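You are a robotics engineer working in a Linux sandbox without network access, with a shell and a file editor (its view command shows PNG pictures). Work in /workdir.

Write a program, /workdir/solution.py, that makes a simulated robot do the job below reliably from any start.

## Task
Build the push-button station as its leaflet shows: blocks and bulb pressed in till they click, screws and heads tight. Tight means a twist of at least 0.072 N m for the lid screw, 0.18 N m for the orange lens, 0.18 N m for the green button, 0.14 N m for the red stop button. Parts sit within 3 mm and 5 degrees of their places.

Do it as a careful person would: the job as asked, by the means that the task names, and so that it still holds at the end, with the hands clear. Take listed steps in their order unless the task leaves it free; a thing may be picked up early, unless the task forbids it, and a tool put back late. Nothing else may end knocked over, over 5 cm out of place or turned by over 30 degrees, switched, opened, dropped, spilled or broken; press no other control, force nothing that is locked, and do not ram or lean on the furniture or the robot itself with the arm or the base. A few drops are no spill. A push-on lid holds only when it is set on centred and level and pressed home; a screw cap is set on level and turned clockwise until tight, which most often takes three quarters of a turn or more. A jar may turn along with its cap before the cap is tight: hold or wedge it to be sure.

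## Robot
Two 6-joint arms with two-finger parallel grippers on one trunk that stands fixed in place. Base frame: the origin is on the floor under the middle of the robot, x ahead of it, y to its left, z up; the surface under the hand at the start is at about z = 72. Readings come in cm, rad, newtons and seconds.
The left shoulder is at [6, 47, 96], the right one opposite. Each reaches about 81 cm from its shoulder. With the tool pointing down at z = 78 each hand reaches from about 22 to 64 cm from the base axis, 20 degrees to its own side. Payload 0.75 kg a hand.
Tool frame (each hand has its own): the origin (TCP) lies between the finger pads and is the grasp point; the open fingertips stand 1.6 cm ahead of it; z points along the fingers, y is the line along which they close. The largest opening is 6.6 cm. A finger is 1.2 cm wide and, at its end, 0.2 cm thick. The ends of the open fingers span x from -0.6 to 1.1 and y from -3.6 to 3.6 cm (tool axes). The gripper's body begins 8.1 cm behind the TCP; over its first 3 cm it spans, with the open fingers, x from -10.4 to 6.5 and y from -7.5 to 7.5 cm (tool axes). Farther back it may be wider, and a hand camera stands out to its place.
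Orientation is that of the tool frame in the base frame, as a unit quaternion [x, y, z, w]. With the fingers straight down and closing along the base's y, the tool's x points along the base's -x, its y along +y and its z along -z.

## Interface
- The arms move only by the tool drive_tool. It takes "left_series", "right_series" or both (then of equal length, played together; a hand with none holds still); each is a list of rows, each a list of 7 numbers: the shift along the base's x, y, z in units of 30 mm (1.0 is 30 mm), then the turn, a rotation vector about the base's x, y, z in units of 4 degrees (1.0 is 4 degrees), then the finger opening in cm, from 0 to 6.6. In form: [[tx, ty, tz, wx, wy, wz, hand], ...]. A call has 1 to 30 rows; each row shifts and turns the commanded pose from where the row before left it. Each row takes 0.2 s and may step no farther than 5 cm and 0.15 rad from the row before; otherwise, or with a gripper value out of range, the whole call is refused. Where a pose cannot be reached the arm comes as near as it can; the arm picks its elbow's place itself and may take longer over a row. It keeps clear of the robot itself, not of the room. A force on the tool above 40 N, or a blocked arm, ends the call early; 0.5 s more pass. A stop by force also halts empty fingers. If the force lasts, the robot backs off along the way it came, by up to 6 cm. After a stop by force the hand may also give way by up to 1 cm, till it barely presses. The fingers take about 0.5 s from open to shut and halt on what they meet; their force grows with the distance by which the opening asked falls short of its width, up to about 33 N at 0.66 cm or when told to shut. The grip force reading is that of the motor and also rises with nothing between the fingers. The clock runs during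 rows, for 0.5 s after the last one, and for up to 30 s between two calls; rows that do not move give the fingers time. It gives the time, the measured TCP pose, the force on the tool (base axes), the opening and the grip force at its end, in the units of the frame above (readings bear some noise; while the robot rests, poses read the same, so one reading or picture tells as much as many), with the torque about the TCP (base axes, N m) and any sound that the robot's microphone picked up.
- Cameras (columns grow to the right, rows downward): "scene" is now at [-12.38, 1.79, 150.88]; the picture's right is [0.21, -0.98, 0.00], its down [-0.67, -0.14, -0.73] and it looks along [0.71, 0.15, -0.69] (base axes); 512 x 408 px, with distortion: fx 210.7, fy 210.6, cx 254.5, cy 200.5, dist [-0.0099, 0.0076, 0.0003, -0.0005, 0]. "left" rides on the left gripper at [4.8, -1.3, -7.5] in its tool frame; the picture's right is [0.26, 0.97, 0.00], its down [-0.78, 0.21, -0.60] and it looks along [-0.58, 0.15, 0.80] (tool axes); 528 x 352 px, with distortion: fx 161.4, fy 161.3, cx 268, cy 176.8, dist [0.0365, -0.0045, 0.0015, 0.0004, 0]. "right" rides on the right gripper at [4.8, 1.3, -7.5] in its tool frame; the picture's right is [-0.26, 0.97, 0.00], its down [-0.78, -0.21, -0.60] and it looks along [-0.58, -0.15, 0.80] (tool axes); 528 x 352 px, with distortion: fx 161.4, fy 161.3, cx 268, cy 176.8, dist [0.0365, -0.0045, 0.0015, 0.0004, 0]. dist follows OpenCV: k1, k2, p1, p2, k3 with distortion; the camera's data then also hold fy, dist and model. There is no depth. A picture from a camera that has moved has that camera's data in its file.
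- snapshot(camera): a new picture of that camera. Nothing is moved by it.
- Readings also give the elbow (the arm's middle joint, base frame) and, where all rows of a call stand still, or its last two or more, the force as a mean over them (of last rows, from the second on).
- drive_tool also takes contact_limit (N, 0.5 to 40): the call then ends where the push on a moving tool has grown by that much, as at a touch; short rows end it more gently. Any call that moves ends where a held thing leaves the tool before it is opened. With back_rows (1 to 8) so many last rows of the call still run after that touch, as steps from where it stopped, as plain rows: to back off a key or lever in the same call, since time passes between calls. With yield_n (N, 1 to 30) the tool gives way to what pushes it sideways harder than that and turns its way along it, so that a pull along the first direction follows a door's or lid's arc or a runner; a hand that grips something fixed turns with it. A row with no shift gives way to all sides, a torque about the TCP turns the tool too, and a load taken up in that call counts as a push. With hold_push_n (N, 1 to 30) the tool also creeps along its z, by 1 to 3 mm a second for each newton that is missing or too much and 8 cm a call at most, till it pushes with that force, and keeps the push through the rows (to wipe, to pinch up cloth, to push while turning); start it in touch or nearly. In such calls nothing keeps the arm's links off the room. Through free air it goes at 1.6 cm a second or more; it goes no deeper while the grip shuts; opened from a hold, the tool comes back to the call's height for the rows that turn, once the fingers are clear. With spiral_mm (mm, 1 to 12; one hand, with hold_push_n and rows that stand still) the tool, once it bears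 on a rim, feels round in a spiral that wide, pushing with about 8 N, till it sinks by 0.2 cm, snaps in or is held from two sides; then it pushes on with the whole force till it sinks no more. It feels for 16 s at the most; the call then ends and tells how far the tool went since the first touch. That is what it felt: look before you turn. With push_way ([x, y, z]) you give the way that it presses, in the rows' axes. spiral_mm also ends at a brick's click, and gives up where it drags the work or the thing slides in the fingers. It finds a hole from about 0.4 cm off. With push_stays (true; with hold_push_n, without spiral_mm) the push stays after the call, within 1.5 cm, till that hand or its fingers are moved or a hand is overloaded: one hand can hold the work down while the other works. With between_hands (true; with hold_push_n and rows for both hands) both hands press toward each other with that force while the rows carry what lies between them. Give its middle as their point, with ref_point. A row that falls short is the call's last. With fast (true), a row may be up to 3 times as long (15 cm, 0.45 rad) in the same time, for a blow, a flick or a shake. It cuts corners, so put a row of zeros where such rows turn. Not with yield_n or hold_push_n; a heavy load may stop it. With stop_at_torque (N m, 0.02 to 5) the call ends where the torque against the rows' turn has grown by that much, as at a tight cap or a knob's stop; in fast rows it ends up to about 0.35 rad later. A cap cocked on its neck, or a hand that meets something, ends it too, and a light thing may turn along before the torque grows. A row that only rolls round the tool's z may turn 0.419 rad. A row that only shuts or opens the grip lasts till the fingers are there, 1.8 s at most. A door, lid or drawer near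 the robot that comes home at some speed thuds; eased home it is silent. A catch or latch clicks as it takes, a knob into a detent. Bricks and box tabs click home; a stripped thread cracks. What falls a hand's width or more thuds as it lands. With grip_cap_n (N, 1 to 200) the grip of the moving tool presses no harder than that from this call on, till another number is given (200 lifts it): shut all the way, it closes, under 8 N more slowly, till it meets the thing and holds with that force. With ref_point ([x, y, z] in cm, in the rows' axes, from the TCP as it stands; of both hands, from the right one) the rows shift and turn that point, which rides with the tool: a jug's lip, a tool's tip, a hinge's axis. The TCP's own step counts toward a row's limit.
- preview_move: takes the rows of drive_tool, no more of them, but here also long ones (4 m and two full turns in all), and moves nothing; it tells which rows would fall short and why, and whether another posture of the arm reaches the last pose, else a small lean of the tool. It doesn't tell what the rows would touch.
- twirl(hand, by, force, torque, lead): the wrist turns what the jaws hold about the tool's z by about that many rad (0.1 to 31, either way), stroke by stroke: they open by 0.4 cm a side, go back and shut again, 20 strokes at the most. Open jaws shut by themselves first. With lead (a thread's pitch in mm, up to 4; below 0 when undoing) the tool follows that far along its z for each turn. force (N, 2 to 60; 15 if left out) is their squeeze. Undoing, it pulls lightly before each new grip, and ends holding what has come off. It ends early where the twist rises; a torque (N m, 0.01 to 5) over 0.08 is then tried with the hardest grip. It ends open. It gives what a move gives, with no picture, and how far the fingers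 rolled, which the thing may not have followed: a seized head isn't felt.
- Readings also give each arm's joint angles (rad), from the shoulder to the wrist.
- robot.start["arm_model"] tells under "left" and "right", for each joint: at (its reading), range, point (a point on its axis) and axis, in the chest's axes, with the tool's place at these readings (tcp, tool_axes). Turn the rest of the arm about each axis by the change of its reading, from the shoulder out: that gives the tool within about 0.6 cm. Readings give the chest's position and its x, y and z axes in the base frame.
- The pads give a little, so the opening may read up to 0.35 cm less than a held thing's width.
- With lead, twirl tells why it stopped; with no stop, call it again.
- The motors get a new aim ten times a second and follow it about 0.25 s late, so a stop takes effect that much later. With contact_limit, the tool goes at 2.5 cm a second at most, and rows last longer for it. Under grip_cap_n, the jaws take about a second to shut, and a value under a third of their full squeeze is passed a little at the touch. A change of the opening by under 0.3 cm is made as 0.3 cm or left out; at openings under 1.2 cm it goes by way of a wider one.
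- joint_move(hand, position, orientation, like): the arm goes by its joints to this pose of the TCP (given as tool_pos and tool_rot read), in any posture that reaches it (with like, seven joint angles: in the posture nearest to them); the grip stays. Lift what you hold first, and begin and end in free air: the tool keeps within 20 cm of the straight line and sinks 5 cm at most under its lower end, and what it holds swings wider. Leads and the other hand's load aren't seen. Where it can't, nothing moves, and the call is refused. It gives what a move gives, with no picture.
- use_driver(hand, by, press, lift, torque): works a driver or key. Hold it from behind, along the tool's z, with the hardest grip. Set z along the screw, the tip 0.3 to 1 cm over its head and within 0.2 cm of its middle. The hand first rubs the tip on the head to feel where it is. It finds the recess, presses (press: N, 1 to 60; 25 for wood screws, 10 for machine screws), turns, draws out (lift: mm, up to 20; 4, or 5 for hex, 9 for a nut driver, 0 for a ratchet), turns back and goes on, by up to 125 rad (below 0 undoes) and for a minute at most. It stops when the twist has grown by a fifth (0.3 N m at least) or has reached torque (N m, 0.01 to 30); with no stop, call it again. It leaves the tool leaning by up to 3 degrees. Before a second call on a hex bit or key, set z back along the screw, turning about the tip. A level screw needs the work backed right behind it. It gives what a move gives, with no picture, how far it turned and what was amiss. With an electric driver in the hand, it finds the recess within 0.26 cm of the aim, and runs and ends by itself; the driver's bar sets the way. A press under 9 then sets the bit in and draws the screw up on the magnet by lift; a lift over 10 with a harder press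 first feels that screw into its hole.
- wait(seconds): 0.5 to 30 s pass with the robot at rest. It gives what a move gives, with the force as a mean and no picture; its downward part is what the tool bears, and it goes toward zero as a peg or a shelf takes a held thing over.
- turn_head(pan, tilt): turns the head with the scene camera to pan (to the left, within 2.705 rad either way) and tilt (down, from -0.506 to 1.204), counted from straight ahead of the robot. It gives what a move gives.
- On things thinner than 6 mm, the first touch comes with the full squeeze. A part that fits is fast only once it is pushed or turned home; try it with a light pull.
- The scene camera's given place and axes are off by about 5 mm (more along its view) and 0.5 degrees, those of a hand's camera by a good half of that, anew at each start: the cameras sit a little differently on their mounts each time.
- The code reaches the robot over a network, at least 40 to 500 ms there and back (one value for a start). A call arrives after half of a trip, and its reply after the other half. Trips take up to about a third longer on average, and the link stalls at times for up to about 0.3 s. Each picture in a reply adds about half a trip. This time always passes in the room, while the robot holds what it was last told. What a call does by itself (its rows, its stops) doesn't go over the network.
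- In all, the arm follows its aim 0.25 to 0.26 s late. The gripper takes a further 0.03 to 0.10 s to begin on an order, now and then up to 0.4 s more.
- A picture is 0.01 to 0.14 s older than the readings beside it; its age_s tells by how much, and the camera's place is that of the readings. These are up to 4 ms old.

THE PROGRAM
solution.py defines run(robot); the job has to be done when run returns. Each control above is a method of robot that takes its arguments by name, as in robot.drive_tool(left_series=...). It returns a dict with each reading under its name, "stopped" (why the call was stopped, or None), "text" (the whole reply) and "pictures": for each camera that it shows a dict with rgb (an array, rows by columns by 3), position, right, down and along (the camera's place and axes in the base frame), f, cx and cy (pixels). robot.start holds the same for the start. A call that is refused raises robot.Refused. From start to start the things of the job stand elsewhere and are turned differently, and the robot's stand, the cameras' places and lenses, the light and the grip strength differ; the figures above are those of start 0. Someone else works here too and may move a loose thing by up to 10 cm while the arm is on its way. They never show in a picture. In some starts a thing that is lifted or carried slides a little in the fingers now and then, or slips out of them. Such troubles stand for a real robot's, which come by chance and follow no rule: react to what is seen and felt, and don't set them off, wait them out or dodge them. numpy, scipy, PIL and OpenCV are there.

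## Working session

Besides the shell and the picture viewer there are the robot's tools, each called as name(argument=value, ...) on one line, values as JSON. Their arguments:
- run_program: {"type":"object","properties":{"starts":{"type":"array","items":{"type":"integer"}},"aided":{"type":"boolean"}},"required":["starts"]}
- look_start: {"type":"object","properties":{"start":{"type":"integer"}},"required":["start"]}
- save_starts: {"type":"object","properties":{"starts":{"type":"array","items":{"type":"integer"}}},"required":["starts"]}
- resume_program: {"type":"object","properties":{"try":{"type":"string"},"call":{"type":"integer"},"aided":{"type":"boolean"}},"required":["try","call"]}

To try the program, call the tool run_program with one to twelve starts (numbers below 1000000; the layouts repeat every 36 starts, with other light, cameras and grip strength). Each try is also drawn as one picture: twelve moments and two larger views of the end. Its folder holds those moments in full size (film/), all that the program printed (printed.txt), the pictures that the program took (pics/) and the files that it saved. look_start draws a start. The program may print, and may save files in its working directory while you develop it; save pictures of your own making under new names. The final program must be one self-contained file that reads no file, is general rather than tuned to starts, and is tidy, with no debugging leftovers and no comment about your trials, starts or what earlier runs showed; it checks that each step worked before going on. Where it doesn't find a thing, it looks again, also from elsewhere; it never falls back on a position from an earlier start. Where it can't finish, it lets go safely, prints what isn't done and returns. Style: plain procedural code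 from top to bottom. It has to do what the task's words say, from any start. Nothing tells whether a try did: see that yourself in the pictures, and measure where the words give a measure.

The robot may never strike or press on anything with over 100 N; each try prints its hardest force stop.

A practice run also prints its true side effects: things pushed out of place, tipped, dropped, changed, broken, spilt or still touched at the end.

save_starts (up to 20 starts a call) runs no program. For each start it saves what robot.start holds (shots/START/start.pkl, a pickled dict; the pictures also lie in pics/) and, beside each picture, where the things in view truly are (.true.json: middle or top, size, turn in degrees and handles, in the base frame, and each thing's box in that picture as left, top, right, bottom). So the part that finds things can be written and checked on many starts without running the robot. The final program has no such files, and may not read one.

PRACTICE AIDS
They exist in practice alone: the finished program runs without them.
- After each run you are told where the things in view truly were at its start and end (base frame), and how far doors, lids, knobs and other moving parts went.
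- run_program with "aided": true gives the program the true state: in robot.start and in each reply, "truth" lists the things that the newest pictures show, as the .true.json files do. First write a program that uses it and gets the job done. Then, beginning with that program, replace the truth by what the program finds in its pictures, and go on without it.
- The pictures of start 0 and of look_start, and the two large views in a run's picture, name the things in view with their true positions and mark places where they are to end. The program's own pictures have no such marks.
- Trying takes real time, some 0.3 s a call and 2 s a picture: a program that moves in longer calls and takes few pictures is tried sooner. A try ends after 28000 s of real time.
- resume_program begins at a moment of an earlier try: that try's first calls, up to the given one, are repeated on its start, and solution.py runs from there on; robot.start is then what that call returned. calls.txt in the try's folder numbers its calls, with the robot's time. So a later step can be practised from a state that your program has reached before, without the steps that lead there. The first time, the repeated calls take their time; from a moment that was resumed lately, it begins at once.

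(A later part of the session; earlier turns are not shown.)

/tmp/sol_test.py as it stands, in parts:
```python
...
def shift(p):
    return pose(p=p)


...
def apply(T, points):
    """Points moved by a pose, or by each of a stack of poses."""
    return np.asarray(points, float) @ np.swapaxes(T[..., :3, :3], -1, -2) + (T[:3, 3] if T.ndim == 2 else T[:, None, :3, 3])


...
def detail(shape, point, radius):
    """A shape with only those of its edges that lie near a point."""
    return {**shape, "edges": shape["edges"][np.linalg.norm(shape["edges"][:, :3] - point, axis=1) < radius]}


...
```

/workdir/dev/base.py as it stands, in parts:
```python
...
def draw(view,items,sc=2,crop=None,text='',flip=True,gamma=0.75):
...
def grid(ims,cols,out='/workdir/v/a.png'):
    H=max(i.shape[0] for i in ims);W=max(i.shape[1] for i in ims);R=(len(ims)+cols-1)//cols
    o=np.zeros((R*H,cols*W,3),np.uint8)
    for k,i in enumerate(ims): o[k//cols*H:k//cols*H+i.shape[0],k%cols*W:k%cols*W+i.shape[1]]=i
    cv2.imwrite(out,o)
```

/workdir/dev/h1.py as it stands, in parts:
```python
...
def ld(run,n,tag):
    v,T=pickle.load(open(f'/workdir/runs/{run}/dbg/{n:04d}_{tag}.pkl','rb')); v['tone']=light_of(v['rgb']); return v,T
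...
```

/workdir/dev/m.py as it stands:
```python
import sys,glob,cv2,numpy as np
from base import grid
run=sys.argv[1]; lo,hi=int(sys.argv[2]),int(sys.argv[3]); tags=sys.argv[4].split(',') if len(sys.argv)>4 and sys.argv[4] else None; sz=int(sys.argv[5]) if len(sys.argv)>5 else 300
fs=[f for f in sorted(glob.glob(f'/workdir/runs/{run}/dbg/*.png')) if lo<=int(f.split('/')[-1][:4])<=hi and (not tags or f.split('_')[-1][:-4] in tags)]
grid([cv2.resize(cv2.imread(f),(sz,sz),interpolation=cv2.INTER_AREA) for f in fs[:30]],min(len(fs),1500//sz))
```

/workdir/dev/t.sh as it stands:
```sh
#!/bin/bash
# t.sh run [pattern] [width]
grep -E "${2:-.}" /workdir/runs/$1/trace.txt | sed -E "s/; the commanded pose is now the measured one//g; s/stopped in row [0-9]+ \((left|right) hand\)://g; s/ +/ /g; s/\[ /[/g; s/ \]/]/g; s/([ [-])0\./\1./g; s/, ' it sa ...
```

```bash
cd /workdir; for s in 0 12 34 9; do echo == $s; dev/t.sh 034_start$s 'CHECKPOINT|SETBACK|FAILED' 130; done
```

```text
== 0
[0 0s] CHECKPOINT fit the white lamp block cpu 1 real 0
[81 168s] SETBACK the white lamp block was not gripped
[188 368s] CHECKPOINT fit the green switch block cpu 39 real 294
[194 382s] SETBACK there is no way to take the green switch block to its place
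[202 401s] SETBACK there is no way to take the green switch block to its place
[271 550s] SETBACK there is no way to take the green switch block to its place
[340 698s] SETBACK there is no way to take the green switch block to its place
[409 847s] SETBACK there is no way to take the green switch block to its place
[478 996s] SETBACK there is no way to take the green switch block to its place
[478 996s] FAILED fit the green switch block
[481 1006s] CHECKPOINT end cpu 115 real 751
== 12
[0 0s] CHECKPOINT fit the white lamp block cpu 1 real 0
[150 320s] CHECKPOINT fit the green switch block cpu 26 real 281
[265 547s] CHECKPOINT fit the red switch block cpu 36 real 499
[330 688s] CHECKPOINT fit the bulb cpu 42 real 618
[389 804s] CHECKPOINT fit the lid cpu 47 real 770
[435 892s] CHECKPOINT clear the case's way cpu 49 real 849
[547 1131s] CHECKPOINT pull the case near cpu 69 real 1007
[573 1173s] CHECKPOINT slide the case to the right cpu 69 real 1070
[598 1211s] CHECKPOINT fit the right screw cpu 70 real 1143
[642 1288s] CHECKPOINT fit the left screw cpu 73 real 1208
[684 1361s] CHECKPOINT tighten the screws cpu 76 real 1273
[1218 2522s] SETBACK the left screw did not get tight
[1278 2627s] SETBACK the screwdriver has slid in the fingers
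[1365 2781s] SETBACK the screwdriver did not turn in the fingers
[1446 2894s] SETBACK the screwdriver did not turn in the fingers
[1500 2967s] SETBACK the screwdriver has slid in the fingers
[1502 2970s] SETBACK the screwdriver has slid in the fingers
[1502 2970s] FAILED tighten the screws
[1516 2989s] SETBACK the screwdriver has slid in the fingers
[1518 2992s] SETBACK the screwdriver has slid in the fingers
[1520 2995s] SETBACK the screwdriver has slid in the fingers
[1553 3051s] SETBACK the screwdriver has slid in the fingers
[1601 3126s] SETBACK the screwdriver has slid in the fingers
[1603 3129s] SETBACK the screwdriver has slid in the fingers
[1603 3129s] CHECKPOINT end cpu 133 real 3304
== 34
[0 0s] CHECKPOINT fit the white lamp block cpu 1 real 0
[119 247s] CHECKPOINT fit the green switch block cpu 25 real 224
[192 383s] CHECKPOINT fit the red switch block cpu 31 real 362
[297 577s] CHECKPOINT fit the bulb cpu 39 real 564
[446 903s] CHECKPOINT fit the lid cpu 57 real 864
[483 975s] CHECKPOINT clear the case's way cpu 59 real 921
[619 1255s] CHECKPOINT pull the case near cpu 70 real 1105
[643 1294s] CHECKPOINT slide the case to the right cpu 71 real 1166
[672 1349s] CHECKPOINT fit the right screw cpu 71 real 1254
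[790 1598s] CHECKPOINT fit the left screw cpu 83 real 1418
[833 1680s] CHECKPOINT tighten the screws cpu 86 real 1481
[1256 2564s] CHECKPOINT put the screwdriver back cpu 113 real 2541
[1262 2578s] CHECKPOINT fit the black plate cpu 114 real 2550
[1335 2720s] CHECKPOINT fit the white plate cpu 121 real 2675
[1398 2840s] CHECKPOINT fit the red plate cpu 127 real 2798
[1465 2971s] CHECKPOINT fit the green button cpu 133 real 2928
[1508 3067s] CHECKPOINT tighten the green button cpu 135 real 3025
[1571 3207s] CHECKPOINT fit the orange lens cpu 136 real 3209
[1606 3273s] CHECKPOINT tighten the orange lens cpu 138 real 3263
[1668 3405s] CHECKPOINT fit the red stop button cpu 140 real 3449
[1702 3468s] CHECKPOINT tighten the red stop button cpu 142 real 3498
[1762 3595s] CHECKPOINT slide the case to the middle cpu 143 real 3652
[1791 3641s] CHECKPOINT push the case back cpu 144 real 3752
[1823 3701s] CHECKPOINT end cpu 145 real 3847
== 9
[0 0s] CHECKPOINT fit the white lamp block cpu 1 real 0
[110 224s] CHECKPOINT fit the green switch block cpu 24 real 198
[183 346s] CHECKPOINT fit the red switch block cpu 31 real 312
[225 426s] CHECKPOINT fit the bulb cpu 37 real 393
[288 544s] CHECKPOINT fit the lid cpu 42 real 570
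[343 648s] SETBACK the lid does not sit in its place
[400 754s] CHECKPOINT clear the case's way cpu 52 real 818
[543 1024s] CHECKPOINT pull the case near cpu 72 real 995
[569 1063s] CHECKPOINT slide the case to the right cpu 72 real 1057
[600 1107s] SETBACK the case did not slide to its place
[633 1154s] CHECKPOINT fit the right screw cpu 73 real 1182
[678 1220s] CHECKPOINT fit the left screw cpu 76 real 1249
[718 1280s] CHECKPOINT tighten the screws cpu 80 real 1304
[1166 2140s] SETBACK the case is not where it was
[1637 3120s] SETBACK the right screw did not get tight
[1752 3318s] SETBACK the right arm stopped: out of reach
[1754 3320s] SETBACK the right arm stopped: out of reach
[2138 4136s] SETBACK the right screw did not get tight
[2569 5016s] SETBACK the right screw did not get tight
[2569 5016s] FAILED tighten the screws
[2643 5123s] SETBACK the screwdriver did not turn in the fingers
[2663 5163s] CHECKPOINT end cpu 236 real 5908
```

```bash
cd /workdir; dev/t.sh 034_start34 'seton|turned|swung' 170 | head -70
```

```text
[862 1743s] swung [-2.9 -1.58 -.99] [-.397 -.206 -.679 -.012 .026 -.]
[874 1765s] swung [-2.72 -.99 4.65] [-.247 .208 -.085 -.006 .009 -.001]
[885 1788s] seton [.361 .18 .3] [.3 .3 11.3] [.271 -.204 15.933]
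[889 1800s] turned right screw .101 inf .02 [2.1 .6 14.9] [.139 .32 .075] [(77.9, 58.0)]
[901 1828s] seton [.415 .184 .206] [. -1.1 12.7] [1.118 .145 15.891]
[905 1842s] turned right screw .101 inf .04 [. -1.4 17.9] [.598 -.404 -.048] [(77.9, 118.0)]
[918 1867s] swung [-1.9 -1.15 4.7] [-.14 .034 -.049 -.002 .004 -.007]
[930 1884s] swung [-2.21 -.53 6.28] [-.377 .335 -.042 -. .005 -.006]
[942 1911s] seton [.316 .162 .334] [-.5 .3 7.] [-.229 -.188 15.576]
[946 1924s] turned right screw .101 inf .05 [-1. .1 9.1] [-.334 .125 -.082] [(77.8, 155.0)]
[957 1949s] seton [.215 .072 .032] [-.4 -1. 8.3] [.672 .207 15.515]
[961 1962s] turned right screw .101 inf .04 [.1 . 15.4] [.355 .044 -.122] [(77.7, 203.0)]
[975 1992s] seton [.153 .071 -.468] [.3 .7 3.9] [.88 .152 15.791]
[978 2001s] turned right screw .101 3.861 .0 [.1 -.2 4.8] [.258 -.105 -.536] []
[992 2026s] seton [.073 .445 -.277] [-.4 .5 12.6] [1.177 -.109 15.26]
[995 2037s] turned right screw .13 inf .06 [1.9 -.3 16.9] [.513 .034 -.384] [(77.7, -10.0)]
[1008 2059s] swung [-1.77 -.81 7.62] [.072 .127 -.058 -.002 .002 .003]
[1019 2074s] swung [1.74 2.1 8.68] [-.233 .483 -.073 -. .002 .007]
[1034 2104s] seton [.558 .263 -.063] [.4 .9 13.] [.341 -.145 15.071]
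[1037 2108s] turned right screw .101 .761 -.04 [-1. .8 3.8] [.593 -.248 -.179] [(77.7, -23.0)]
[1050 2130s] seton [.28 .105 -.067] [-1.4 .1 14.1] [-.224 -.158 14.968]
[1053 2135s] turned right screw .13 .855 -.05 [. .2 4.] [.502 -.141 -.137] [(77.7, -25.0)]
[1063 2156s] seton [.016 .01 .213] [2.8 3.1 2.3] [-.305 .337 14.885]
[1067 2168s] turned left screw .101 inf .02 [-2.8 -1.4 2.6] [-.224 -.302 .117] [(77.9, 168.0)]
[1078 2194s] seton [.047 -.029 .175] [1.9 3. 1.9] [.371 .495 14.923]
[1082 2205s] turned left screw .101 inf .05 [.2 -.9 1.4] [.032 -.367 -.037] [(77.9, 257.0)]
[1093 2230s] seton [.054 .012 -.021] [2.8 3.8 3.8] [.851 .382 15.239]
[1097 2242s] turned left screw .101 inf .06 [-.8 1.3 7.6] [-.218 -.216 -.129] [(77.8, 57.0)]
[1109 2264s] swung [-.95 -1.29 7.77] [.242 -.341 -.015 -.008 .001 .001]
[1121 2280s] swung [-1.33 -.97 6.24] [.11 -.171 -.034 -.001 -. -.]
[1134 2310s] seton [-.016 -.019 .152] [3. 3.7 2.8] [.177 .08 14.702]
[1138 2321s] turned left screw .101 inf .0 [2.6 3.5 7.7] [-.068 .178 -.1] [(77.8, 167.0)]
[1149 2346s] seton [.037 -.04 .036] [2.4 3.8 2.7] [.75 .264 14.655]
[1153 2358s] turned left screw .101 inf .07 [.1 .9 .9] [.139 -.229 -.173] [(77.7, 259.0)]
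[1162 2379s] seton [.017 -.034 .234] [1.6 3.2 2.9] [1.093 -.048 14.532]
[1166 2391s] turned left screw .101 inf .07 [.6 .6 6.5] [-.289 -.512 -.297] [(77.7, 258.0)]
[1178 2412s] swung [-.96 -.12 9.69] [.19 .108 -.104 .004 -.002 .01]
[1190 2430s] swung [-1.94 -1.34 7.77] [.036 .181 -.114 -. . .01]
[1204 2461s] seton [.045 .044 .004] [2.6 2.7 5.7] [.242 .159 14.275]
[1207 2469s] turned left screw .101 3.394 -.07 [1. 1.9 4.8] [-.042 .022 -.132] [(77.7, 113.0)]
[1219 2492s] seton [-.043 .053 .053] [1.4 2.8 4.2] [.084 .149 14.229]
[1222 2495s] turned left screw .13 .329 -.05 [1. 2.3 4.7] [-.024 .061 -.086] [(77.7, 106.0)]
[1234 2520s] swung [-.86 .22 7.59] [-.127 .097 -.391 -.006 .004 .004]
[1521 3105s] turned green button .144 inf .07 [-1.4 .9 1.7] 2.9 [(80.6, 71.0)]
[1537 3145s] turned green button .144 inf .07 [-1.2 .1 3.6] 2.88 [(80.4, 111.0)]
[1549 3171s] turned green button .144 1.376 -.27 [.1 .5 -.5] 2.86 [(80.4, 30.0)]
[1562 3190s] turned green button .225 .042 -.19 [-2.7 -.4 .8] 2.88 [(80.4, 35.0)]
[1617 3300s] turned orange lens .144 inf .09 [-1.9 -1.4 1.5] 2.88 [(81.0, 13.0)]
[1633 3341s] turned orange lens .144 inf .08 [-.2 -.8 3.] 2.83 [(80.9, 55.0)]
[1645 3367s] turned orange lens .144 1.447 -.17 [-1.7 .6 -.2] 2.86 [(80.8, -21.0)]
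[1659 3388s] turned orange lens .225 .234 -.31 [-1.5 -1.1 -1.4] 2.83 [(80.8, -27.0)]
[1712 3491s] turned red stop button .112 inf .06 [1.1 -.3 3.5] 3.65 [(81.1, -76.0)]
[1726 3528s] turned red stop button .112 inf .03 [-.4 -.5 1.9] 3.62 [(81.0, -36.0)]
[1740 3558s] turned red stop button .112 1.119 -.19 [1.3 .1 -1.7] 3.6 [(81.0, 260.0)]
[1753 3577s] turned red stop button .175 .124 -.27 [.3 -.8 4.] 3.62 [(81.0, 253.0)]
```

```bash
cd /workdir; dev/t.sh 034_start12 'seton|turned|swung|SETB' 170 | head -64
```

```text
[713 1424s] swung [-.87 -.97 4.75] [.529 .056 -.274 .003 .004 .002]
[725 1444s] swung [.36 .23 6.91] [.53 .452 -.14 .001 .007 .007]
[739 1477s] seton [.419 .139 .594] [.8 .1 10.2] [.517 .013 15.973]
[743 1489s] turned right screw .101 inf .04 [.2 .1 14.1] [.262 .09 .11] [(77.9, 52.0)]
[753 1511s] seton [.082 .007 .21] [-.5 -1.6 8.] [1.328 .007 15.861]
[757 1523s] turned right screw .101 inf .0 [.6 -1.9 15.2] [.19 -.024 .091] [(77.9, 102.0)]
[768 1544s] swung [-.95 .01 8.03] [.647 .344 -.114 -.003 -.001 .009]
[780 1562s] swung [.35 .4 9.53] [.66 .277 -.09 -.001 .003 .]
[793 1591s] seton [.312 .012 .096] [.1 -.2 11.3] [.509 .002 15.65]
[797 1603s] turned right screw .101 inf .02 [.2 . 16.7] [.25 -.012 -.036] [(77.8, 141.0)]
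[811 1635s] seton [.306 .038 .065] [.8 .5 12.3] [1.407 .064 15.589]
[815 1649s] turned right screw .101 inf .05 [.2 -1.4 16.4] [.32 -.457 -.145] [(77.7, 193.0)]
[827 1671s] swung [-.13 .02 6.92] [.568 .067 -.117 -.002 .004 -.01]
[839 1690s] swung [-.97 -.31 8.5] [.51 .225 -.09 -.002 .002 -.002]
[855 1724s] seton [.451 .142 -.101] [.6 -.8 10.2] [.431 .011 15.346]
[858 1733s] turned right screw .101 4.002 -.01 [-.8 .7 -.1] [.063 .154 -.206] [(77.7, -36.0)]
[871 1758s] seton [.189 .213 -.082] [-.6 .3 12.5] [.312 -.181 15.202]
[874 1763s] turned right screw .13 .916 -.02 [-1.3 -.2 1.] [.334 .038 -.179] [(77.7, -38.0)]
[884 1786s] seton [.104 -. .31] [2.3 1. 4.6] [.425 .104 15.182]
[888 1798s] turned left screw .101 inf .05 [1.5 .7 8.6] [.118 -.007 .121] [(77.9, 63.0)]
[901 1829s] seton [-.103 -.049 -.446] [1.7 2.3 -.9] [.209 -.173 15.427]
[905 1840s] turned left screw .101 inf .08 [1.4 2.4 7.1] [-.641 -.353 -1.232] [(77.9, 63.0)]
[918 1868s] seton [-.048 -.022 -.707] [1.8 2.1 -.2] [-.074 -.642 15.375]
[922 1879s] turned left screw .101 inf .02 [2.2 2.4 7.1] [-1.05 .367 -1.211] [(77.9, 54.0)]
[933 1905s] seton [-.013 -.056 -.446] [3.2 3.1 -.9] [.048 -.625 15.292]
[937 1916s] turned left screw .101 inf .03 [1.9 4.4 3.2] [-.684 -.013 -1.033] [(77.9, 48.0)]
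[950 1946s] seton [-.116 -.095 -.482] [4.1 3.1 -.5] [.152 -.677 15.477]
[954 1957s] turned left screw .101 inf -.01 [2.1 3.4 2.1] [-1.093 .205 -1.304] [(77.9, 48.0)]
[967 1986s] seton [-.111 -.046 -.726] [3.7 3.1 -.6] [.114 -.67 15.452]
[971 1998s] turned left screw .101 inf .01 [3. 5.4 -.3] [-1.142 .321 -1.867] [(77.9, 48.0)]
[984 2025s] seton [.087 .041 -.519] [2.9 3. .7] [1.079 -.507 15.066]
[988 2036s] turned left screw .101 inf .04 [.4 2.6 5.7] [-.528 .034 -.993] [(77.9, 48.0)]
[1003 2062s] swung [-1.87 .39 5.36] [.002 .214 -.053 -.003 .003 -.015]
[1016 2080s] swung [-2.55 .87 2.7] [-.16 .304 -.259 -.003 .012 -.015]
[1029 2099s] swung [1.45 1.21 2.49] [-.227 .269 -.232 -.001 .013 -.013]
[1042 2127s] seton [-.128 -.182 -.452] [3.7 3.7 -.7] [.49 -.006 15.158]
[1046 2138s] turned left screw .101 inf .05 [1.6 4.4 .5] [-1.012 -.111 -1.421] [(77.9, 48.0)]
[1060 2168s] seton [.114 .085 -.574] [1.3 2.2 .1] [.269 -.196 15.07]
[1064 2180s] turned left screw .101 inf .07 [.1 .9 8.1] [-.581 -.39 -1.412] [(77.9, 48.0)]
[1077 2207s] seton [.014 -.127 -.655] [3.7 3.9 -.2] [.428 -.511 15.048]
[1081 2219s] turned left screw .101 inf .03 [.5 3. 2.3] [-.808 -.005 -1.37] [(77.9, 47.0)]
[1094 2248s] seton [-.077 -.01 -.479] [2.8 2.2 -.3] [.581 -.516 15.094]
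[1098 2259s] turned left screw .101 inf .03 [3.2 5. -1.1] [-1.268 .22 -2.073] [(77.9, 47.0)]
[1110 2286s] seton [.031 -.023 -.464] [2.4 2.6 -.2] [1.028 -.528 15.076]
[1114 2297s] turned left screw .101 inf .01 [2.8 5.4 1.7] [-.663 -.214 -1.445] [(77.9, 47.0)]
[1127 2320s] swung [-1.6 -.03 2.37] [-.038 .037 -.318 -.005 .012 -.026]
[1140 2339s] swung [-1.87 -.29 1.62] [-.092 -.041 -.378 -.008 .018 -.025]
[1157 2375s] seton [-.08 -.064 -.547] [3.4 3. -.4] [-.336 -.024 15.121]
[1161 2386s] turned left screw .101 inf .06 [-.8 -1.7 -.1] [-.662 -.332 -1.044] [(77.9, 47.0)]
[1176 2419s] seton [.035 -.105 -.646] [3.9 3.3 .2] [-.136 -.033 15.205]
[1180 2430s] turned left screw .101 inf .01 [-1.1 -1.3 -.1] [-.477 -.818 -1.585] [(77.9, 47.0)]
[1193 2459s] seton [.037 .015 -.491] [2.7 3.1 -.3] [-.473 -.055 15.118]
[1197 2471s] turned left screw .101 inf .0 [-2.9 -3.4 -1.3] [-.809 -.322 -1.087] [(77.9, 47.0)]
[1213 2507s] seton [-.059 -.017 -.573] [3.3 3.7 -.1] [-.793 .21 15.238]
[1217 2519s] turned left screw .101 inf .02 [-1.8 -2. -1.8] [-.451 -.671 -1.091] []
[1218 2522s] SETBACK the left screw did not get tight
[1231 2548s] swung [.24 .19 -.05] [-.251 -.154 -.722 -.009 .04 -.015]
[1246 2573s] swung [2.18 2.53 -2.34] [-.173 -.444 -1.736 -.039 .029 -.015]
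[1260 2594s] swung [1.39 1.8 -2.33] [-.275 -.505 -1.849 -.04 .03 -.011]
[1273 2614s] swung [3.38 2.69 -1.99] [-.191 -.493 -1.816 -.039 .029 -.015]
[1278 2627s] SETBACK the screwdriver has slid in the fingers
[1292 2658s] swung [1.52 2.95 -1.86] [-.232 -.354 -1.578 .004 .027 -.022]
[1304 2680s] swung [1.84 3.17 -1.82] [-.289 -.288 -1.544 .005 .027 -.022]
[1319 2705s] swung [2.03 3.31 -1.76] [-.313 -.386 -1.604 .003 .024 -.021]
```

```bash
cd /workdir; dev/t.sh 034_start9 'seton|turned|swung|SETB|check' 170 | head -56
```

```text
[110 224s] check white lamp block .771 [-.031 -.033 -.015 -.013 .007 -.025]
[183 346s] check green switch block .602 [-.055 -.052 -.003 -.018 .017 -.02]
[225 426s] check red switch block .648 [-.031 -.004 -.002 -.003 .012 -.018]
[288 544s] check bulb .707 [-.078 -.002 -.014 -.021 .026 -.008]
[343 648s] check lid .588 [-.125 .154 .214 .004 .021 .002]
[343 648s] SETBACK the lid does not sit in its place
[400 754s] check lid .737 [-.024 .049 .046 .002 -. .001]
[600 1107s] SETBACK the case did not slide to its place
[678 1220s] check right screw .345 [.045 .058 .188 -.005 .004 -.001]
[718 1280s] check left screw .59 [-.016 .096 .677 -.014 -.01 .022]
[748 1339s] swung [-1.57 -.5 5.98] [.275 -.139 -.155 .007 .002 .011]
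[760 1356s] swung [-1.27 -.12 8.69] [.063 .164 -.072 .005 .009 .015]
[773 1381s] seton [.033 -.07 -.555] [.2 .2 .9] [.396 -.061 16.006]
[776 1383s] turned right screw .101 .087 -.05 [.8 -.4 1.7] [.022 -.057 -.754] []
[790 1403s] seton [.044 .08 -.694] [-.1 .3 -.4] [.683 -.047 15.977]
[793 1405s] turned right screw .13 .061 .04 [-.1 -1.5 3.6] [-.012 -.154 -.748] []
[804 1429s] seton [.024 .087 1.005] [2. 2.4 7.7] [.336 -.133 15.97]
[808 1443s] turned left screw .101 inf .03 [.9 2.3 9.7] [-.347 .214 .665] [(78.4, 177.0)]
[817 1465s] seton [.244 .279 .963] [1.6 3.7 3.7] [.586 -.004 15.959]
[821 1478s] turned left screw .101 inf .09 [1.5 1.8 9.1] [.262 -.094 .642] [(78.4, -4.0)]
[835 1509s] seton [.351 .218 .62] [1.6 2.5 5.4] [.92 -.258 15.91]
[839 1524s] turned left screw .101 inf .01 [.7 1.5 10.8] [.407 .049 .508] [(78.4, 85.0)]
[853 1556s] seton [.172 .407 .734] [1.6 4.1 5.5] [1.638 -.143 15.905]
[857 1569s] turned left screw .101 inf .06 [.8 1.5 9.] [.147 .06 .285] [(78.4, 171.0)]
[868 1586s] swung [-.61 -.12 9.2] [.028 -.006 -.087 .004 -.001 -.005]
[879 1600s] swung [-1.69 -.28 8.51] [-.222 .42 -.053 .003 -.003 -.005]
[890 1625s] seton [.212 .291 .622] [1.5 2.4 4.8] [.277 -.147 15.662]
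[894 1636s] turned left screw .101 inf .06 [1. 3.1 9.] [-.168 .178 .321] [(78.4, 265.0)]
[903 1658s] seton [.133 .251 .643] [2.5 3.5 3.] [.484 -.17 15.622]
[907 1670s] turned left screw .101 inf .09 [2.5 3.5 8.6] [.296 .069 .269] [(78.4, 84.0)]
[919 1697s] seton [.097 .21 .436] [1.9 3.4 4.1] [.958 -.242 15.562]
[923 1709s] turned left screw .101 inf .09 [1.8 2.6 10.6] [.16 .347 .332] [(78.4, 176.0)]
[933 1726s] swung [-.76 -.47 9.01] [.261 .078 -.066 .009 -.004 -.018]
[945 1741s] swung [-1.33 -.81 8.66] [.296 -.11 -.088 .002 .001 -.018]
[955 1764s] seton [.304 .373 .719] [1.9 2.2 8.3] [.107 .073 15.426]
[959 1777s] turned left screw .101 inf .04 [.9 1.6 12.9] [.211 .264 .628] [(78.4, 266.0)]
[969 1801s] seton [.123 .203 .693] [1.6 2.7 5.] [.787 .101 15.386]
[973 1814s] turned left screw .101 inf .09 [1.1 1.7 11.] [.272 .183 .597] [(78.4, -4.0)]
[984 1840s] seton [.208 .218 .707] [3.2 2. 7.1] [1.4 .056 15.394]
[987 1851s] turned left screw .101 3.709 -.04 [-.6 1.2 .4] [-.547 -.997 -1.525] [(78.3, -15.0)]
[999 1866s] swung [-.24 -.24 5.31] [.143 .035 -.067 -. .002 -.004]
[1013 1883s] swung [-.46 -.05 6.46] [.277 -.025 -.079 .004 -.001 -.002]
[1029 1913s] seton [.031 .196 .049] [1.4 .5 -.3] [5.026 .074 14.535]
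[1032 1921s] turned left screw .13 inf -.04 [2.5 7.1 -.4] [-1.136 .547 -1.719] [(78.3, -31.0)]
[1042 1937s] swung [-3.13 -1.56 6.76] [-.317 .035 -.336 -.005 .014 .002]
[1054 1951s] swung [1.42 -.06 6.02] [.141 -.247 -.064 -.005 .001 -.005]
[1069 1970s] swung [.78 1.04 11.13] [-.15 .228 -.097 .001 -.001 .006]
[1083 1998s] seton [.305 .363 -.036] [2.1 2.6 8.6] [-1.491 .364 15.399]
[1086 2005s] turned left screw .101 1.66 -.01 [-.6 -1.6 -1.] [-1.097 -.827 -2.33] []
[1099 2024s] swung [2.36 2.16 -1.67] [-.275 -.229 -.68 -.01 .012 .004]
[1111 2038s] swung [2.23 1.19 -1.67] [-.28 -.134 -.74 -.011 .016 .]
[1123 2054s] swung [1.85 1.03 5.96] [.1 .013 -.036 -.002 -. -.001]
[1138 2078s] seton [.205 .174 -.475] [-.2 . .1] [-.694 -.246 15.683]
[1141 2086s] turned left screw .13 inf .03 [-2.2 -4. -.8] [-.388 -1.219 -2.098] [(0.3, 225.0)]
[1158 2117s] seton [.069 .038 -.504] [.7 1.6 .6] [-.361 .315 15.581]
[1162 2128s] turned left screw .101 inf .01 [-1.1 -3.4 -1.4] [-.558 -1.031 -1.77] []
```

```bash
cd /workdir; dev/t.sh 034_start9 . 190 | awk -F'[[ ]' '$2>=633 && $2<=810'; cd dev; python m.py 034_start9 660 830 '' 250
```

```text
[633 1154s] station .9 [-.101 .013 .036 -.001 -.001 -.017]
[633 1154s] slid [-.271 .161 .03 -.001 -.002 -.005] [.083 -.051 .002 .001 -.001 .003]
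[633 1154s] CHECKPOINT fit the right screw cpu 73 real 1182
[639 1165s] inspect right screw .477 [42.488 -11.791 74.877]
[639 1165s] PLAN right screw right True .33 .86 [-. . -1.] [. . -1.]
[641 1169s] hover .656 [.098 .015 -.006 . . -.]
[647 1177s] grip .79 .86 [-.003 -.026 -.067 .004 .001 .013]
[649 1178s] hand .435 .877 [-.032 .002 .001 -.029 -.102 .001] .79
[651 1182s] hand .486 .847 [.014 -.032 -.037 .008 -.029 -.002] .79
[651 1182s] station .711 [-.039 -.072 .063 .001 .001 .001]
[653 1185s] hand .372 .88 [-.095 .035 . .002 -.282 .005] .79
[653 1185s] station .729 [.048 -.02 .093 -. -.005 -.003]
[657 1195s] aligned right screw 0 [-.047 -.04 3.769 .001 .012 .007]
[662 1199s] lower .306 [.163 .18 3.314 .011 .003 .007] [1.2 .4 8.6]
[670 1206s] settled right screw 0 [.191 -.16 .383 .002 .006 .005] [.5 -.9 4.9]
[678 1220s] station .828 [-.023 .048 .011 -. -.004 -.]
[678 1220s] station .785 [-.035 .038 .051 -.002 -.007 .002]
[678 1220s] station .756 [-.016 .072 .06 .001 . .002]
[678 1220s] check right screw .345 [.045 .058 .188 -.005 .004 -.001]
[678 1220s] CHECKPOINT fit the left screw cpu 76 real 1249
[684 1233s] inspect left screw .455 [42.581 -16.482 74.857]
[684 1233s] PLAN left screw right True .33 .86 [. .001 -1.] [. . -1.]
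[686 1237s] hover .515 [.155 .053 -.005 -. .001 -.001]
[692 1245s] grip .79 .86 [-.103 -.037 -.054 .002 .003 .016]
[694 1247s] hand .42 .81 [.046 -.011 .019 -.016 -.098 .002] .79
[696 1250s] hand .5 .617 [-.01 -.006 -.025 -.007 -.017 .] .79
[696 1250s] station .82 [.002 .02 -.01 -.003 .002 .004]
[698 1253s] hand .459 .822 [. .003 .01 . .028 -.002] .79
[698 1253s] station .816 [-.021 -.029 .02 -.003 .002 -.001]
[700 1258s] aligned left screw 0 [-.034 .03 3.842 .005 .003 .018]
[702 1260s] lower .364 [-.022 .023 3.256 .003 .004 .018] [-.4 .3 .8]
[710 1267s] settled left screw 0 [-.019 .033 .705 .009 .001 .019] [-2.7 -2.3 8.3]
[718 1280s] station .817 [.007 -.057 .046 -. -.005 .002]
[718 1280s] station .859 [-.003 -.024 .02 -.002 -.002 .001]
[718 1280s] station .865 [-.023 .026 . .006 -.003 -.002]
[718 1280s] check left screw .59 [-.016 .096 .677 -.014 -.01 .022]
[718 1280s] CHECKPOINT tighten the screws cpu 80 real 1304
[724 1294s] inspect screwdriver .4 [50.597 -19.569 74.086]
[724 1294s] drivergrip 1.034 .866
[727 1304s] hover .764 [.035 -.03 .012 -.003 -.001 -.006]
[735 1317s] grip 3.22 3.25 [. -.038 -.006 .004 -.015 .01]
[737 1318s] hand .605 .605 [.018 -.039 .153 -.022 .04 .014] 3.22
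[737 1318s] slant [-.023 .894 .] [-.789 -.025 -.614] [12.785 .327 10.276] 3.22
[748 1339s] swung [-1.57 -.5 5.98] [.275 -.139 -.155 .007 .002 .011]
[750 1341s] hand .587 .587 [.385 .012 -.264 .033 .061 .009] 3.12
[750 1341s] slant [.031 .118 .] [-.088 .03 -.996] [1.896 -.502 15.986] 3.12
[760 1356s] swung [-1.27 -.12 8.69] [.063 .164 -.072 .005 .009 .015]
[762 1358s] hand .561 .561 [.067 .023 -.109 .003 .031 .001] 3.07
[762 1358s] slant [.01 .015 .] [.02 .011 -1.] [.233 -.166 15.964] 3.07
[765 1369s] hand .566 .566 [-.03 -.01 .042 -.008 .013 -.009] 3.07
[765 1369s] station .681 [-.05 .063 -.017 .006 -.003 .005]
[773 1381s] seton [.033 -.07 -.555] [.2 .2 .9] [.396 -.061 16.006]
[774 1382s] pressed [.027 -.092 -.736] [.5 1.2 10.8]
[775 1383s] the torque grew by the amount asked [' the torque grew by the amount asked']
[776 1383s] turned right screw .101 .087 -.05 [.8 -.4 1.7] [.022 -.057 -.754] []
[777 1385s] slant [.004 .025 .] [.007 .002 -1.] [.396 -.061 16.006] 3.1
[780 1390s] hand .529 .529 [.078 -.004 -.027 -.001 .015 -.011] 3.1
[780 1390s] station .785 [.126 -.012 .014 .006 -.005 -.003]
[790 1403s] seton [.044 .08 -.694] [-.1 .3 -.4] [.683 -.047 15.977]
[791 1404s] pressed [.043 .088 -.749] [.8 . 9.9]
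[792 1405s] the torque grew by the amount asked [' the torque grew by the amount asked']
[793 1405s] turned right screw .13 .061 .04 [-.1 -1.5 3.6] [-.012 -.154 -.748] []
[794 1407s] slant [.003 .043 .] [-.008 .001 -1.] [.683 -.047 15.977] 3.1
[797 1414s] hand .561 .561 [-.046 -.014 -.011 .005 -.021 -.] 3.07
[797 1414s] station .647 [.416 -.644 -.004 -.008 .005 -.046]
[804 1429s] seton [.024 .087 1.005] [2. 2.4 7.7] [.336 -.133 15.97]
[805 1430s] pressed [-.035 -.03 .983] [.2 -1.2 9.4]
[808 1443s] turned left screw .101 inf .03 [.9 2.3 9.7] [-.347 .214 .665] [(78.4, 177.0)]
[809 1445s] slant [.008 .021 .] [.013 .006 -1.] [.336 -.133 15.97] 3.07
```

View /workdir/v/a.png

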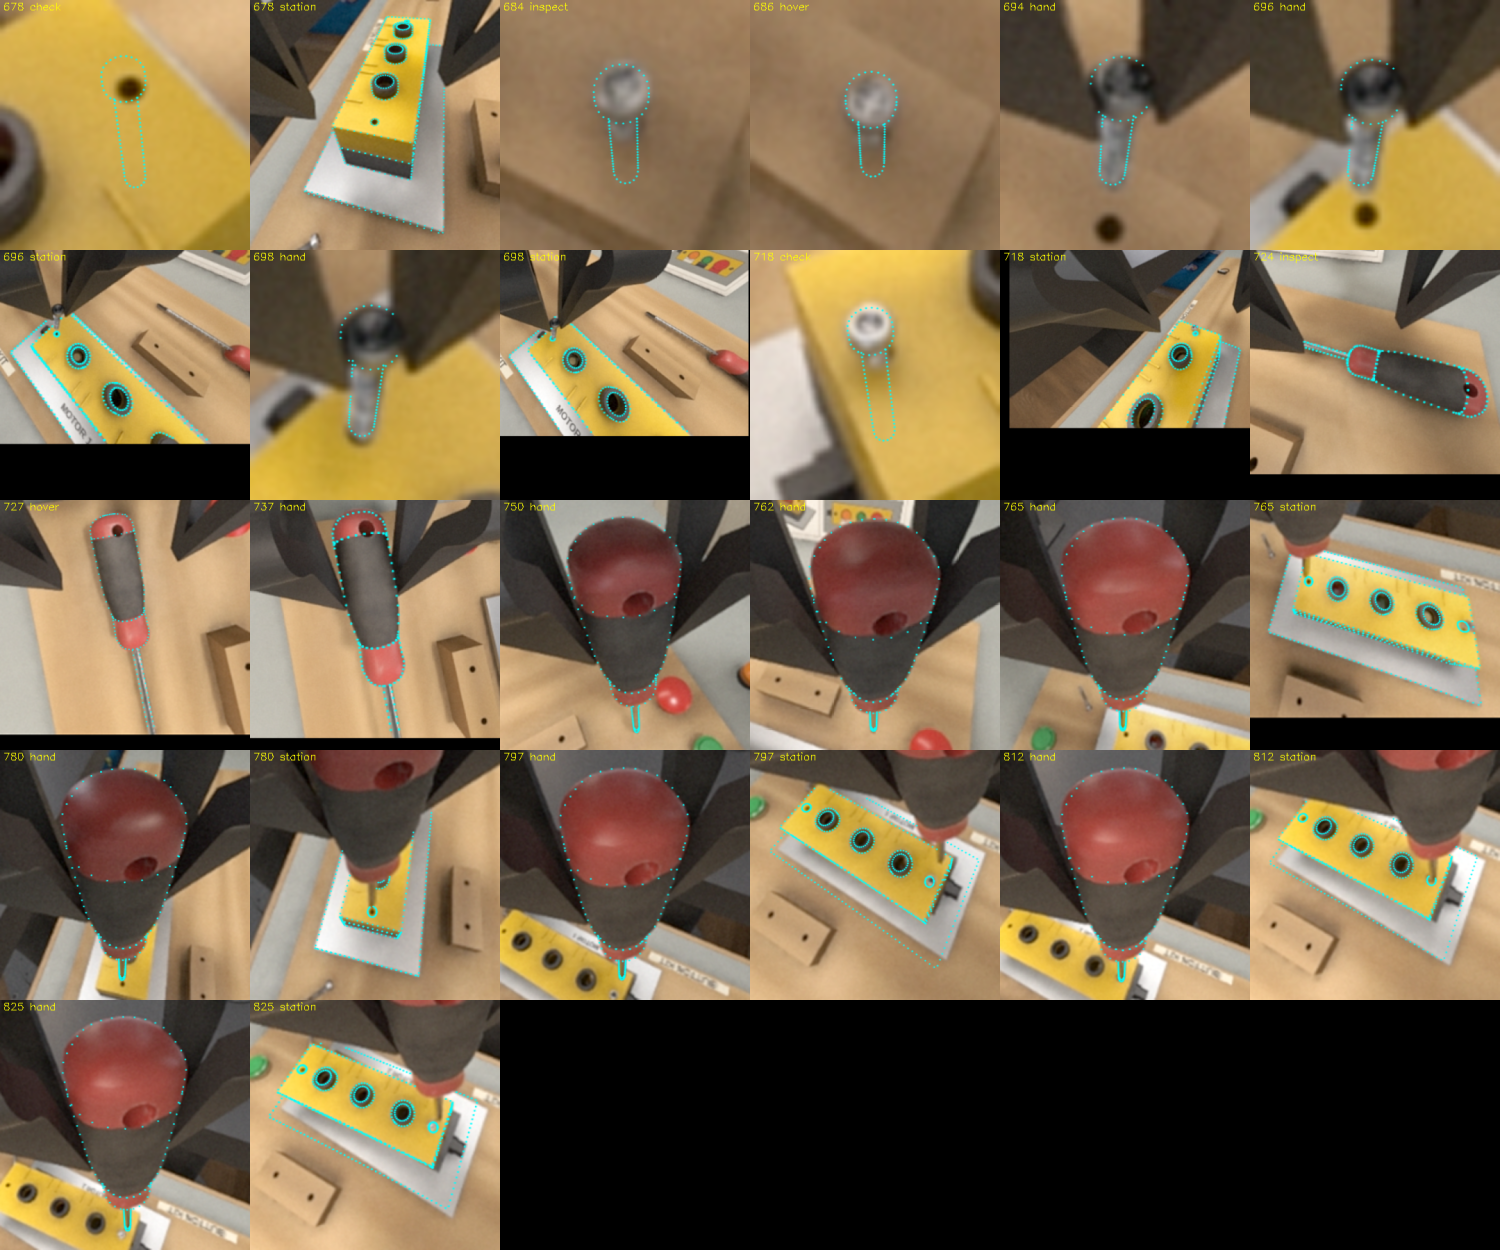

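```bash
cd /workdir/dev; cat h1.py | head -20; cat p1.py | head -14; cat > s6.py <<'EOF'
from h1 import *
ims=[]
for run,ns in (('034_start9',(649,651,653)),):
    for n in ns:
        v,T=ld(run,n,'hand'); ims.append(draw(v,[(SCREW,T)],sc=6,crop=(apply(T,1.5*Z),25),text=str(n)))
for run,lo,hi in (('034_start12',730,1060),):
    ns=[int(f.split('/')[-1][:4]) for f in sorted(glob.glob(f'/workdir/runs/{run}/dbg/*station.pkl'))]; ns=[n for n in ns if lo<=n<=hi]
    for n in ns:
        v,T=ld(run,n,'hand'); v2,C=ld(run,n,'station'); 
        ims.append(draw(v,[(SCREWDRIVER,T)]+[(detail(SCREW,3.8*Z,.5),C@shift(PARTS[s]['place']),(255,0,255)) for s in SCREWS],sc=6,crop=(apply(T,-1*Z),25),text=str(n)))
grid(ims[:20],5)
EOF
python s6.py
```

```text
from base import *
def ld(run,n,tag):
    v,T=pickle.load(open(f'/workdir/runs/{run}/dbg/{n:04d}_{tag}.pkl','rb')); v['tone']=light_of(v['rgb']); return v,T
if __name__=='__main__':
    v0,T0=ld('017_start1',108,'hand'); H=inverse(v0['tool'])@T0; print('pads in part',apply(inverse(H),TIPS))
    v,_=ld('017_start1',111,'hand'); res=[]; t0=time.process_time()
    for x,z,a in product((-.5,0,.5),(-.5,0,.5),(-.4,0,.4)):
        B=shift(TIPS+(x,0,z))@pose(rot_y(a))@shift(-TIPS)@H
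        pr=lambda T:difference(inverse(v['tool'])@T@inverse(B)@shift(TIPS),shift(TIPS))/np.r_[.3,.03,.3,.03,.2,.03]
        T,f,l=fit([v],LAMP_BLOCK,v['tool']@B,pr,(8,4,2,2)); res.append((f,l,difference(inverse(v['tool'])@T@inverse(H)@shift(TIPS),shift(TIPS)),T))
    res.sort(key=lambda r:-r[0]); print(time.process_time()-t0)
    for r in res[:10]: print(round(r[0],2),round(r[1]),r[2],apply(inverse(r[3])@v['tool'],TIPS))
    print('gravity in tool',v0['tool'][2,:3],v['tool'][2,:3])
from h1 import *
def lda(run,n,tag):
    vs,cell,a,truth=pickle.load(open(f'/workdir/runs/{run}/dbg/{n:04d}_{tag}_all.pkl','rb'))
    for v in vs: v['tone']=light_of(v['rgb'])
    return vs,cell,a,truth
if __name__=='__main__':
    run,n=sys.argv[1],int(sys.argv[2]); vs,cell,a,truth=lda(run,n,'inspect'); name,spot=a[0],a[2]
    T,sc=recognise(cell,vs,name,spot); print(name,sc,T); cell['poses'][name]=T; p=PARTS[name]
    room=relief(cell,[name]); g=grips_of(p)
    for arm in cell['arms'].values():
        c=holding_costs(arm,room,np.array(alike(p,T)),g); print(arm['hand'],len(g[0]),np.isfinite(c).sum(),c.min())
    im=np.uint8(((room['fine']-72)*60).clip(0,255)); c=((spot[:2]-MAP_CORNER)/MAP_STEP).astype(int)
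    im=cv2.resize(im[max(c[0]-50,0):c[0]+50,c[1]-50:c[1]+50][::-1,::-1],(360,360),interpolation=0)
    grid([draw(v,[(p['shape'],T)],sc=3,crop=(spot,60)) for v in vs]+[np.dstack([im]*3)],4)
```

View /workdir/v/a.png

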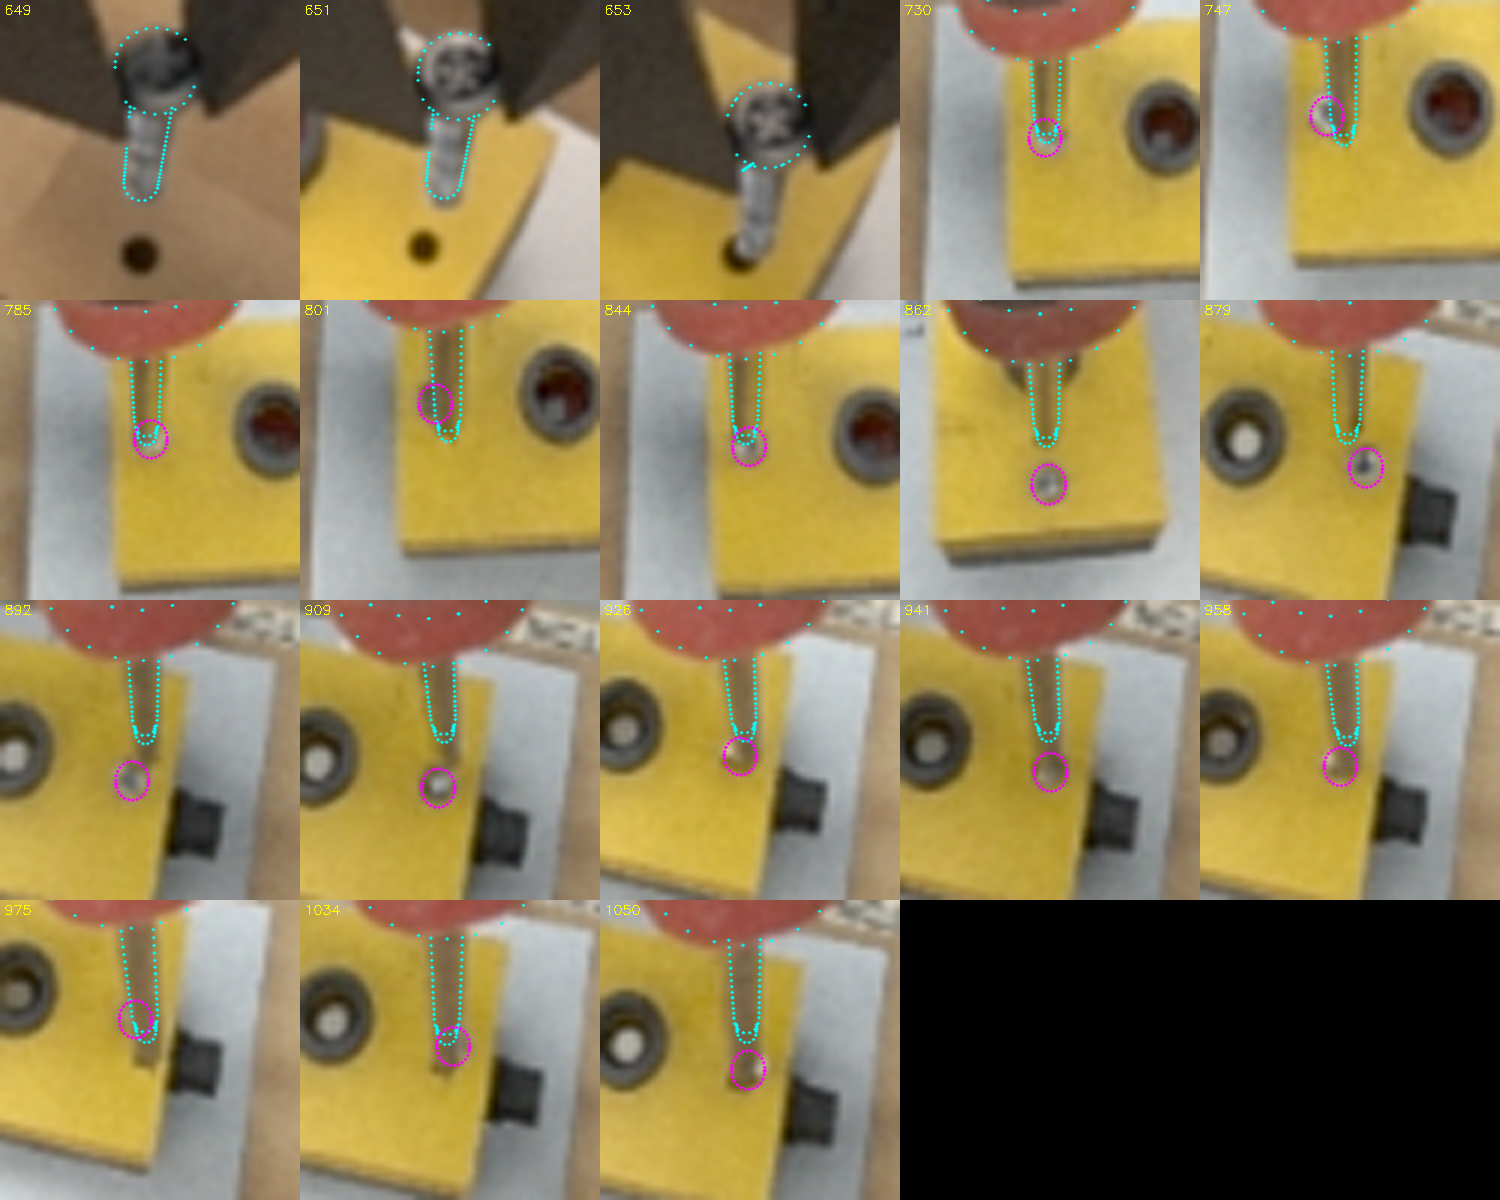

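```bash
cd /workdir/dev; ./t.sh 034_start0 'inspect|PLAN|grip|hand|SETB' 170 | head -40; ./t.sh 026_start0 'inspect|PLAN|SETB' 170 | head -12; python p1.py 034_start0 194
```

```text
[72 154s] inspect white lamp block .705 [35.415 26.265 73.785]
[72 154s] PLAN white lamp block left True 1.202 1.78 [-.6 .233 -.766] [-. -.766 -.643]
[80 167s] grip .0 1.78 [-.109 .039 -.006 .003 .001 -.001]
[81 168s] SETBACK the white lamp block was not gripped
[150 308s] inspect white lamp block .659 [32.682 26.585 73.789]
[150 308s] PLAN white lamp block left True 1.144 1.78 [-.456 -.614 -.644] [-. -.643 -.766]
[158 320s] grip 1.74 1.78 [.192 -.025 -.058 -.003 -.002 -.002]
[160 321s] hand .722 .722 [-.036 -.021 .016 .009 -.008 .01] 1.74
[163 329s] hand .802 .802 [-.019 .019 .047 . -.002 .004] 1.74
[165 331s] hand .821 .821 [.002 .001 -. -.002 .005 -.003] 1.74
[175 349s] hand .799 .799 [-.004 .003 .015 .001 .006 -.004] 1.74
[194 382s] inspect green switch block .591 [61.821 2.836 73.755]
[194 382s] SETBACK there is no way to take the green switch block to its place
[202 401s] inspect green switch block .617 [61.81 2.879 73.723]
[202 401s] SETBACK there is no way to take the green switch block to its place
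[271 550s] inspect green switch block .631 [61.822 2.85 73.711]
[271 550s] SETBACK there is no way to take the green switch block to its place
[340 698s] inspect green switch block .647 [61.762 2.844 73.722]
[340 698s] SETBACK there is no way to take the green switch block to its place
[409 847s] inspect green switch block .647 [61.783 2.821 73.759]
[409 847s] SETBACK there is no way to take the green switch block to its place
[478 996s] inspect green switch block .623 [61.813 2.834 73.718]
[478 996s] SETBACK there is no way to take the green switch block to its place
[72 150s] inspect lid .674 [38.919 .15 74.791]
[72 150s] PLAN lid left True .701 2.18 [.642 -.002 -.767] [.643 -. -.766]
[203 386s] inspect right screw .464 [47.405 -16.614 74.927]
[203 386s] PLAN right screw right True .33 .86 [-.001 -. -1.] [. . -1.]
[445 788s] inspect left screw .426 [47.404 -21.001 74.89]
[445 788s] PLAN left screw right True .503 .86 [-.002 .342 -.94] [.181 .29 -.94]
[494 866s] SETBACK the left screw has slid in the fingers
[514 895s] inspect left screw .321 [46.975 -31.146 73.782]
[514 895s] SETBACK there is no way to take the left screw to its place
[583 1031s] inspect left screw .103 [47.376 -21.029 74.894]
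[650 1167s] inspect left screw .086 [47.404 -21.036 74.89]
[650 1167s] SETBACK the left screw was not found
green switch block 0.591174173271706 [[-0.926  0.005 -0.378 62.524]
 [-0.378  0.002  0.926  1.129]
 [ 0.005  1.     0.001 73.722]
 [ 0.     0.     0.     1.   ]]
left 668 0 inf
right 668 0 inf
```

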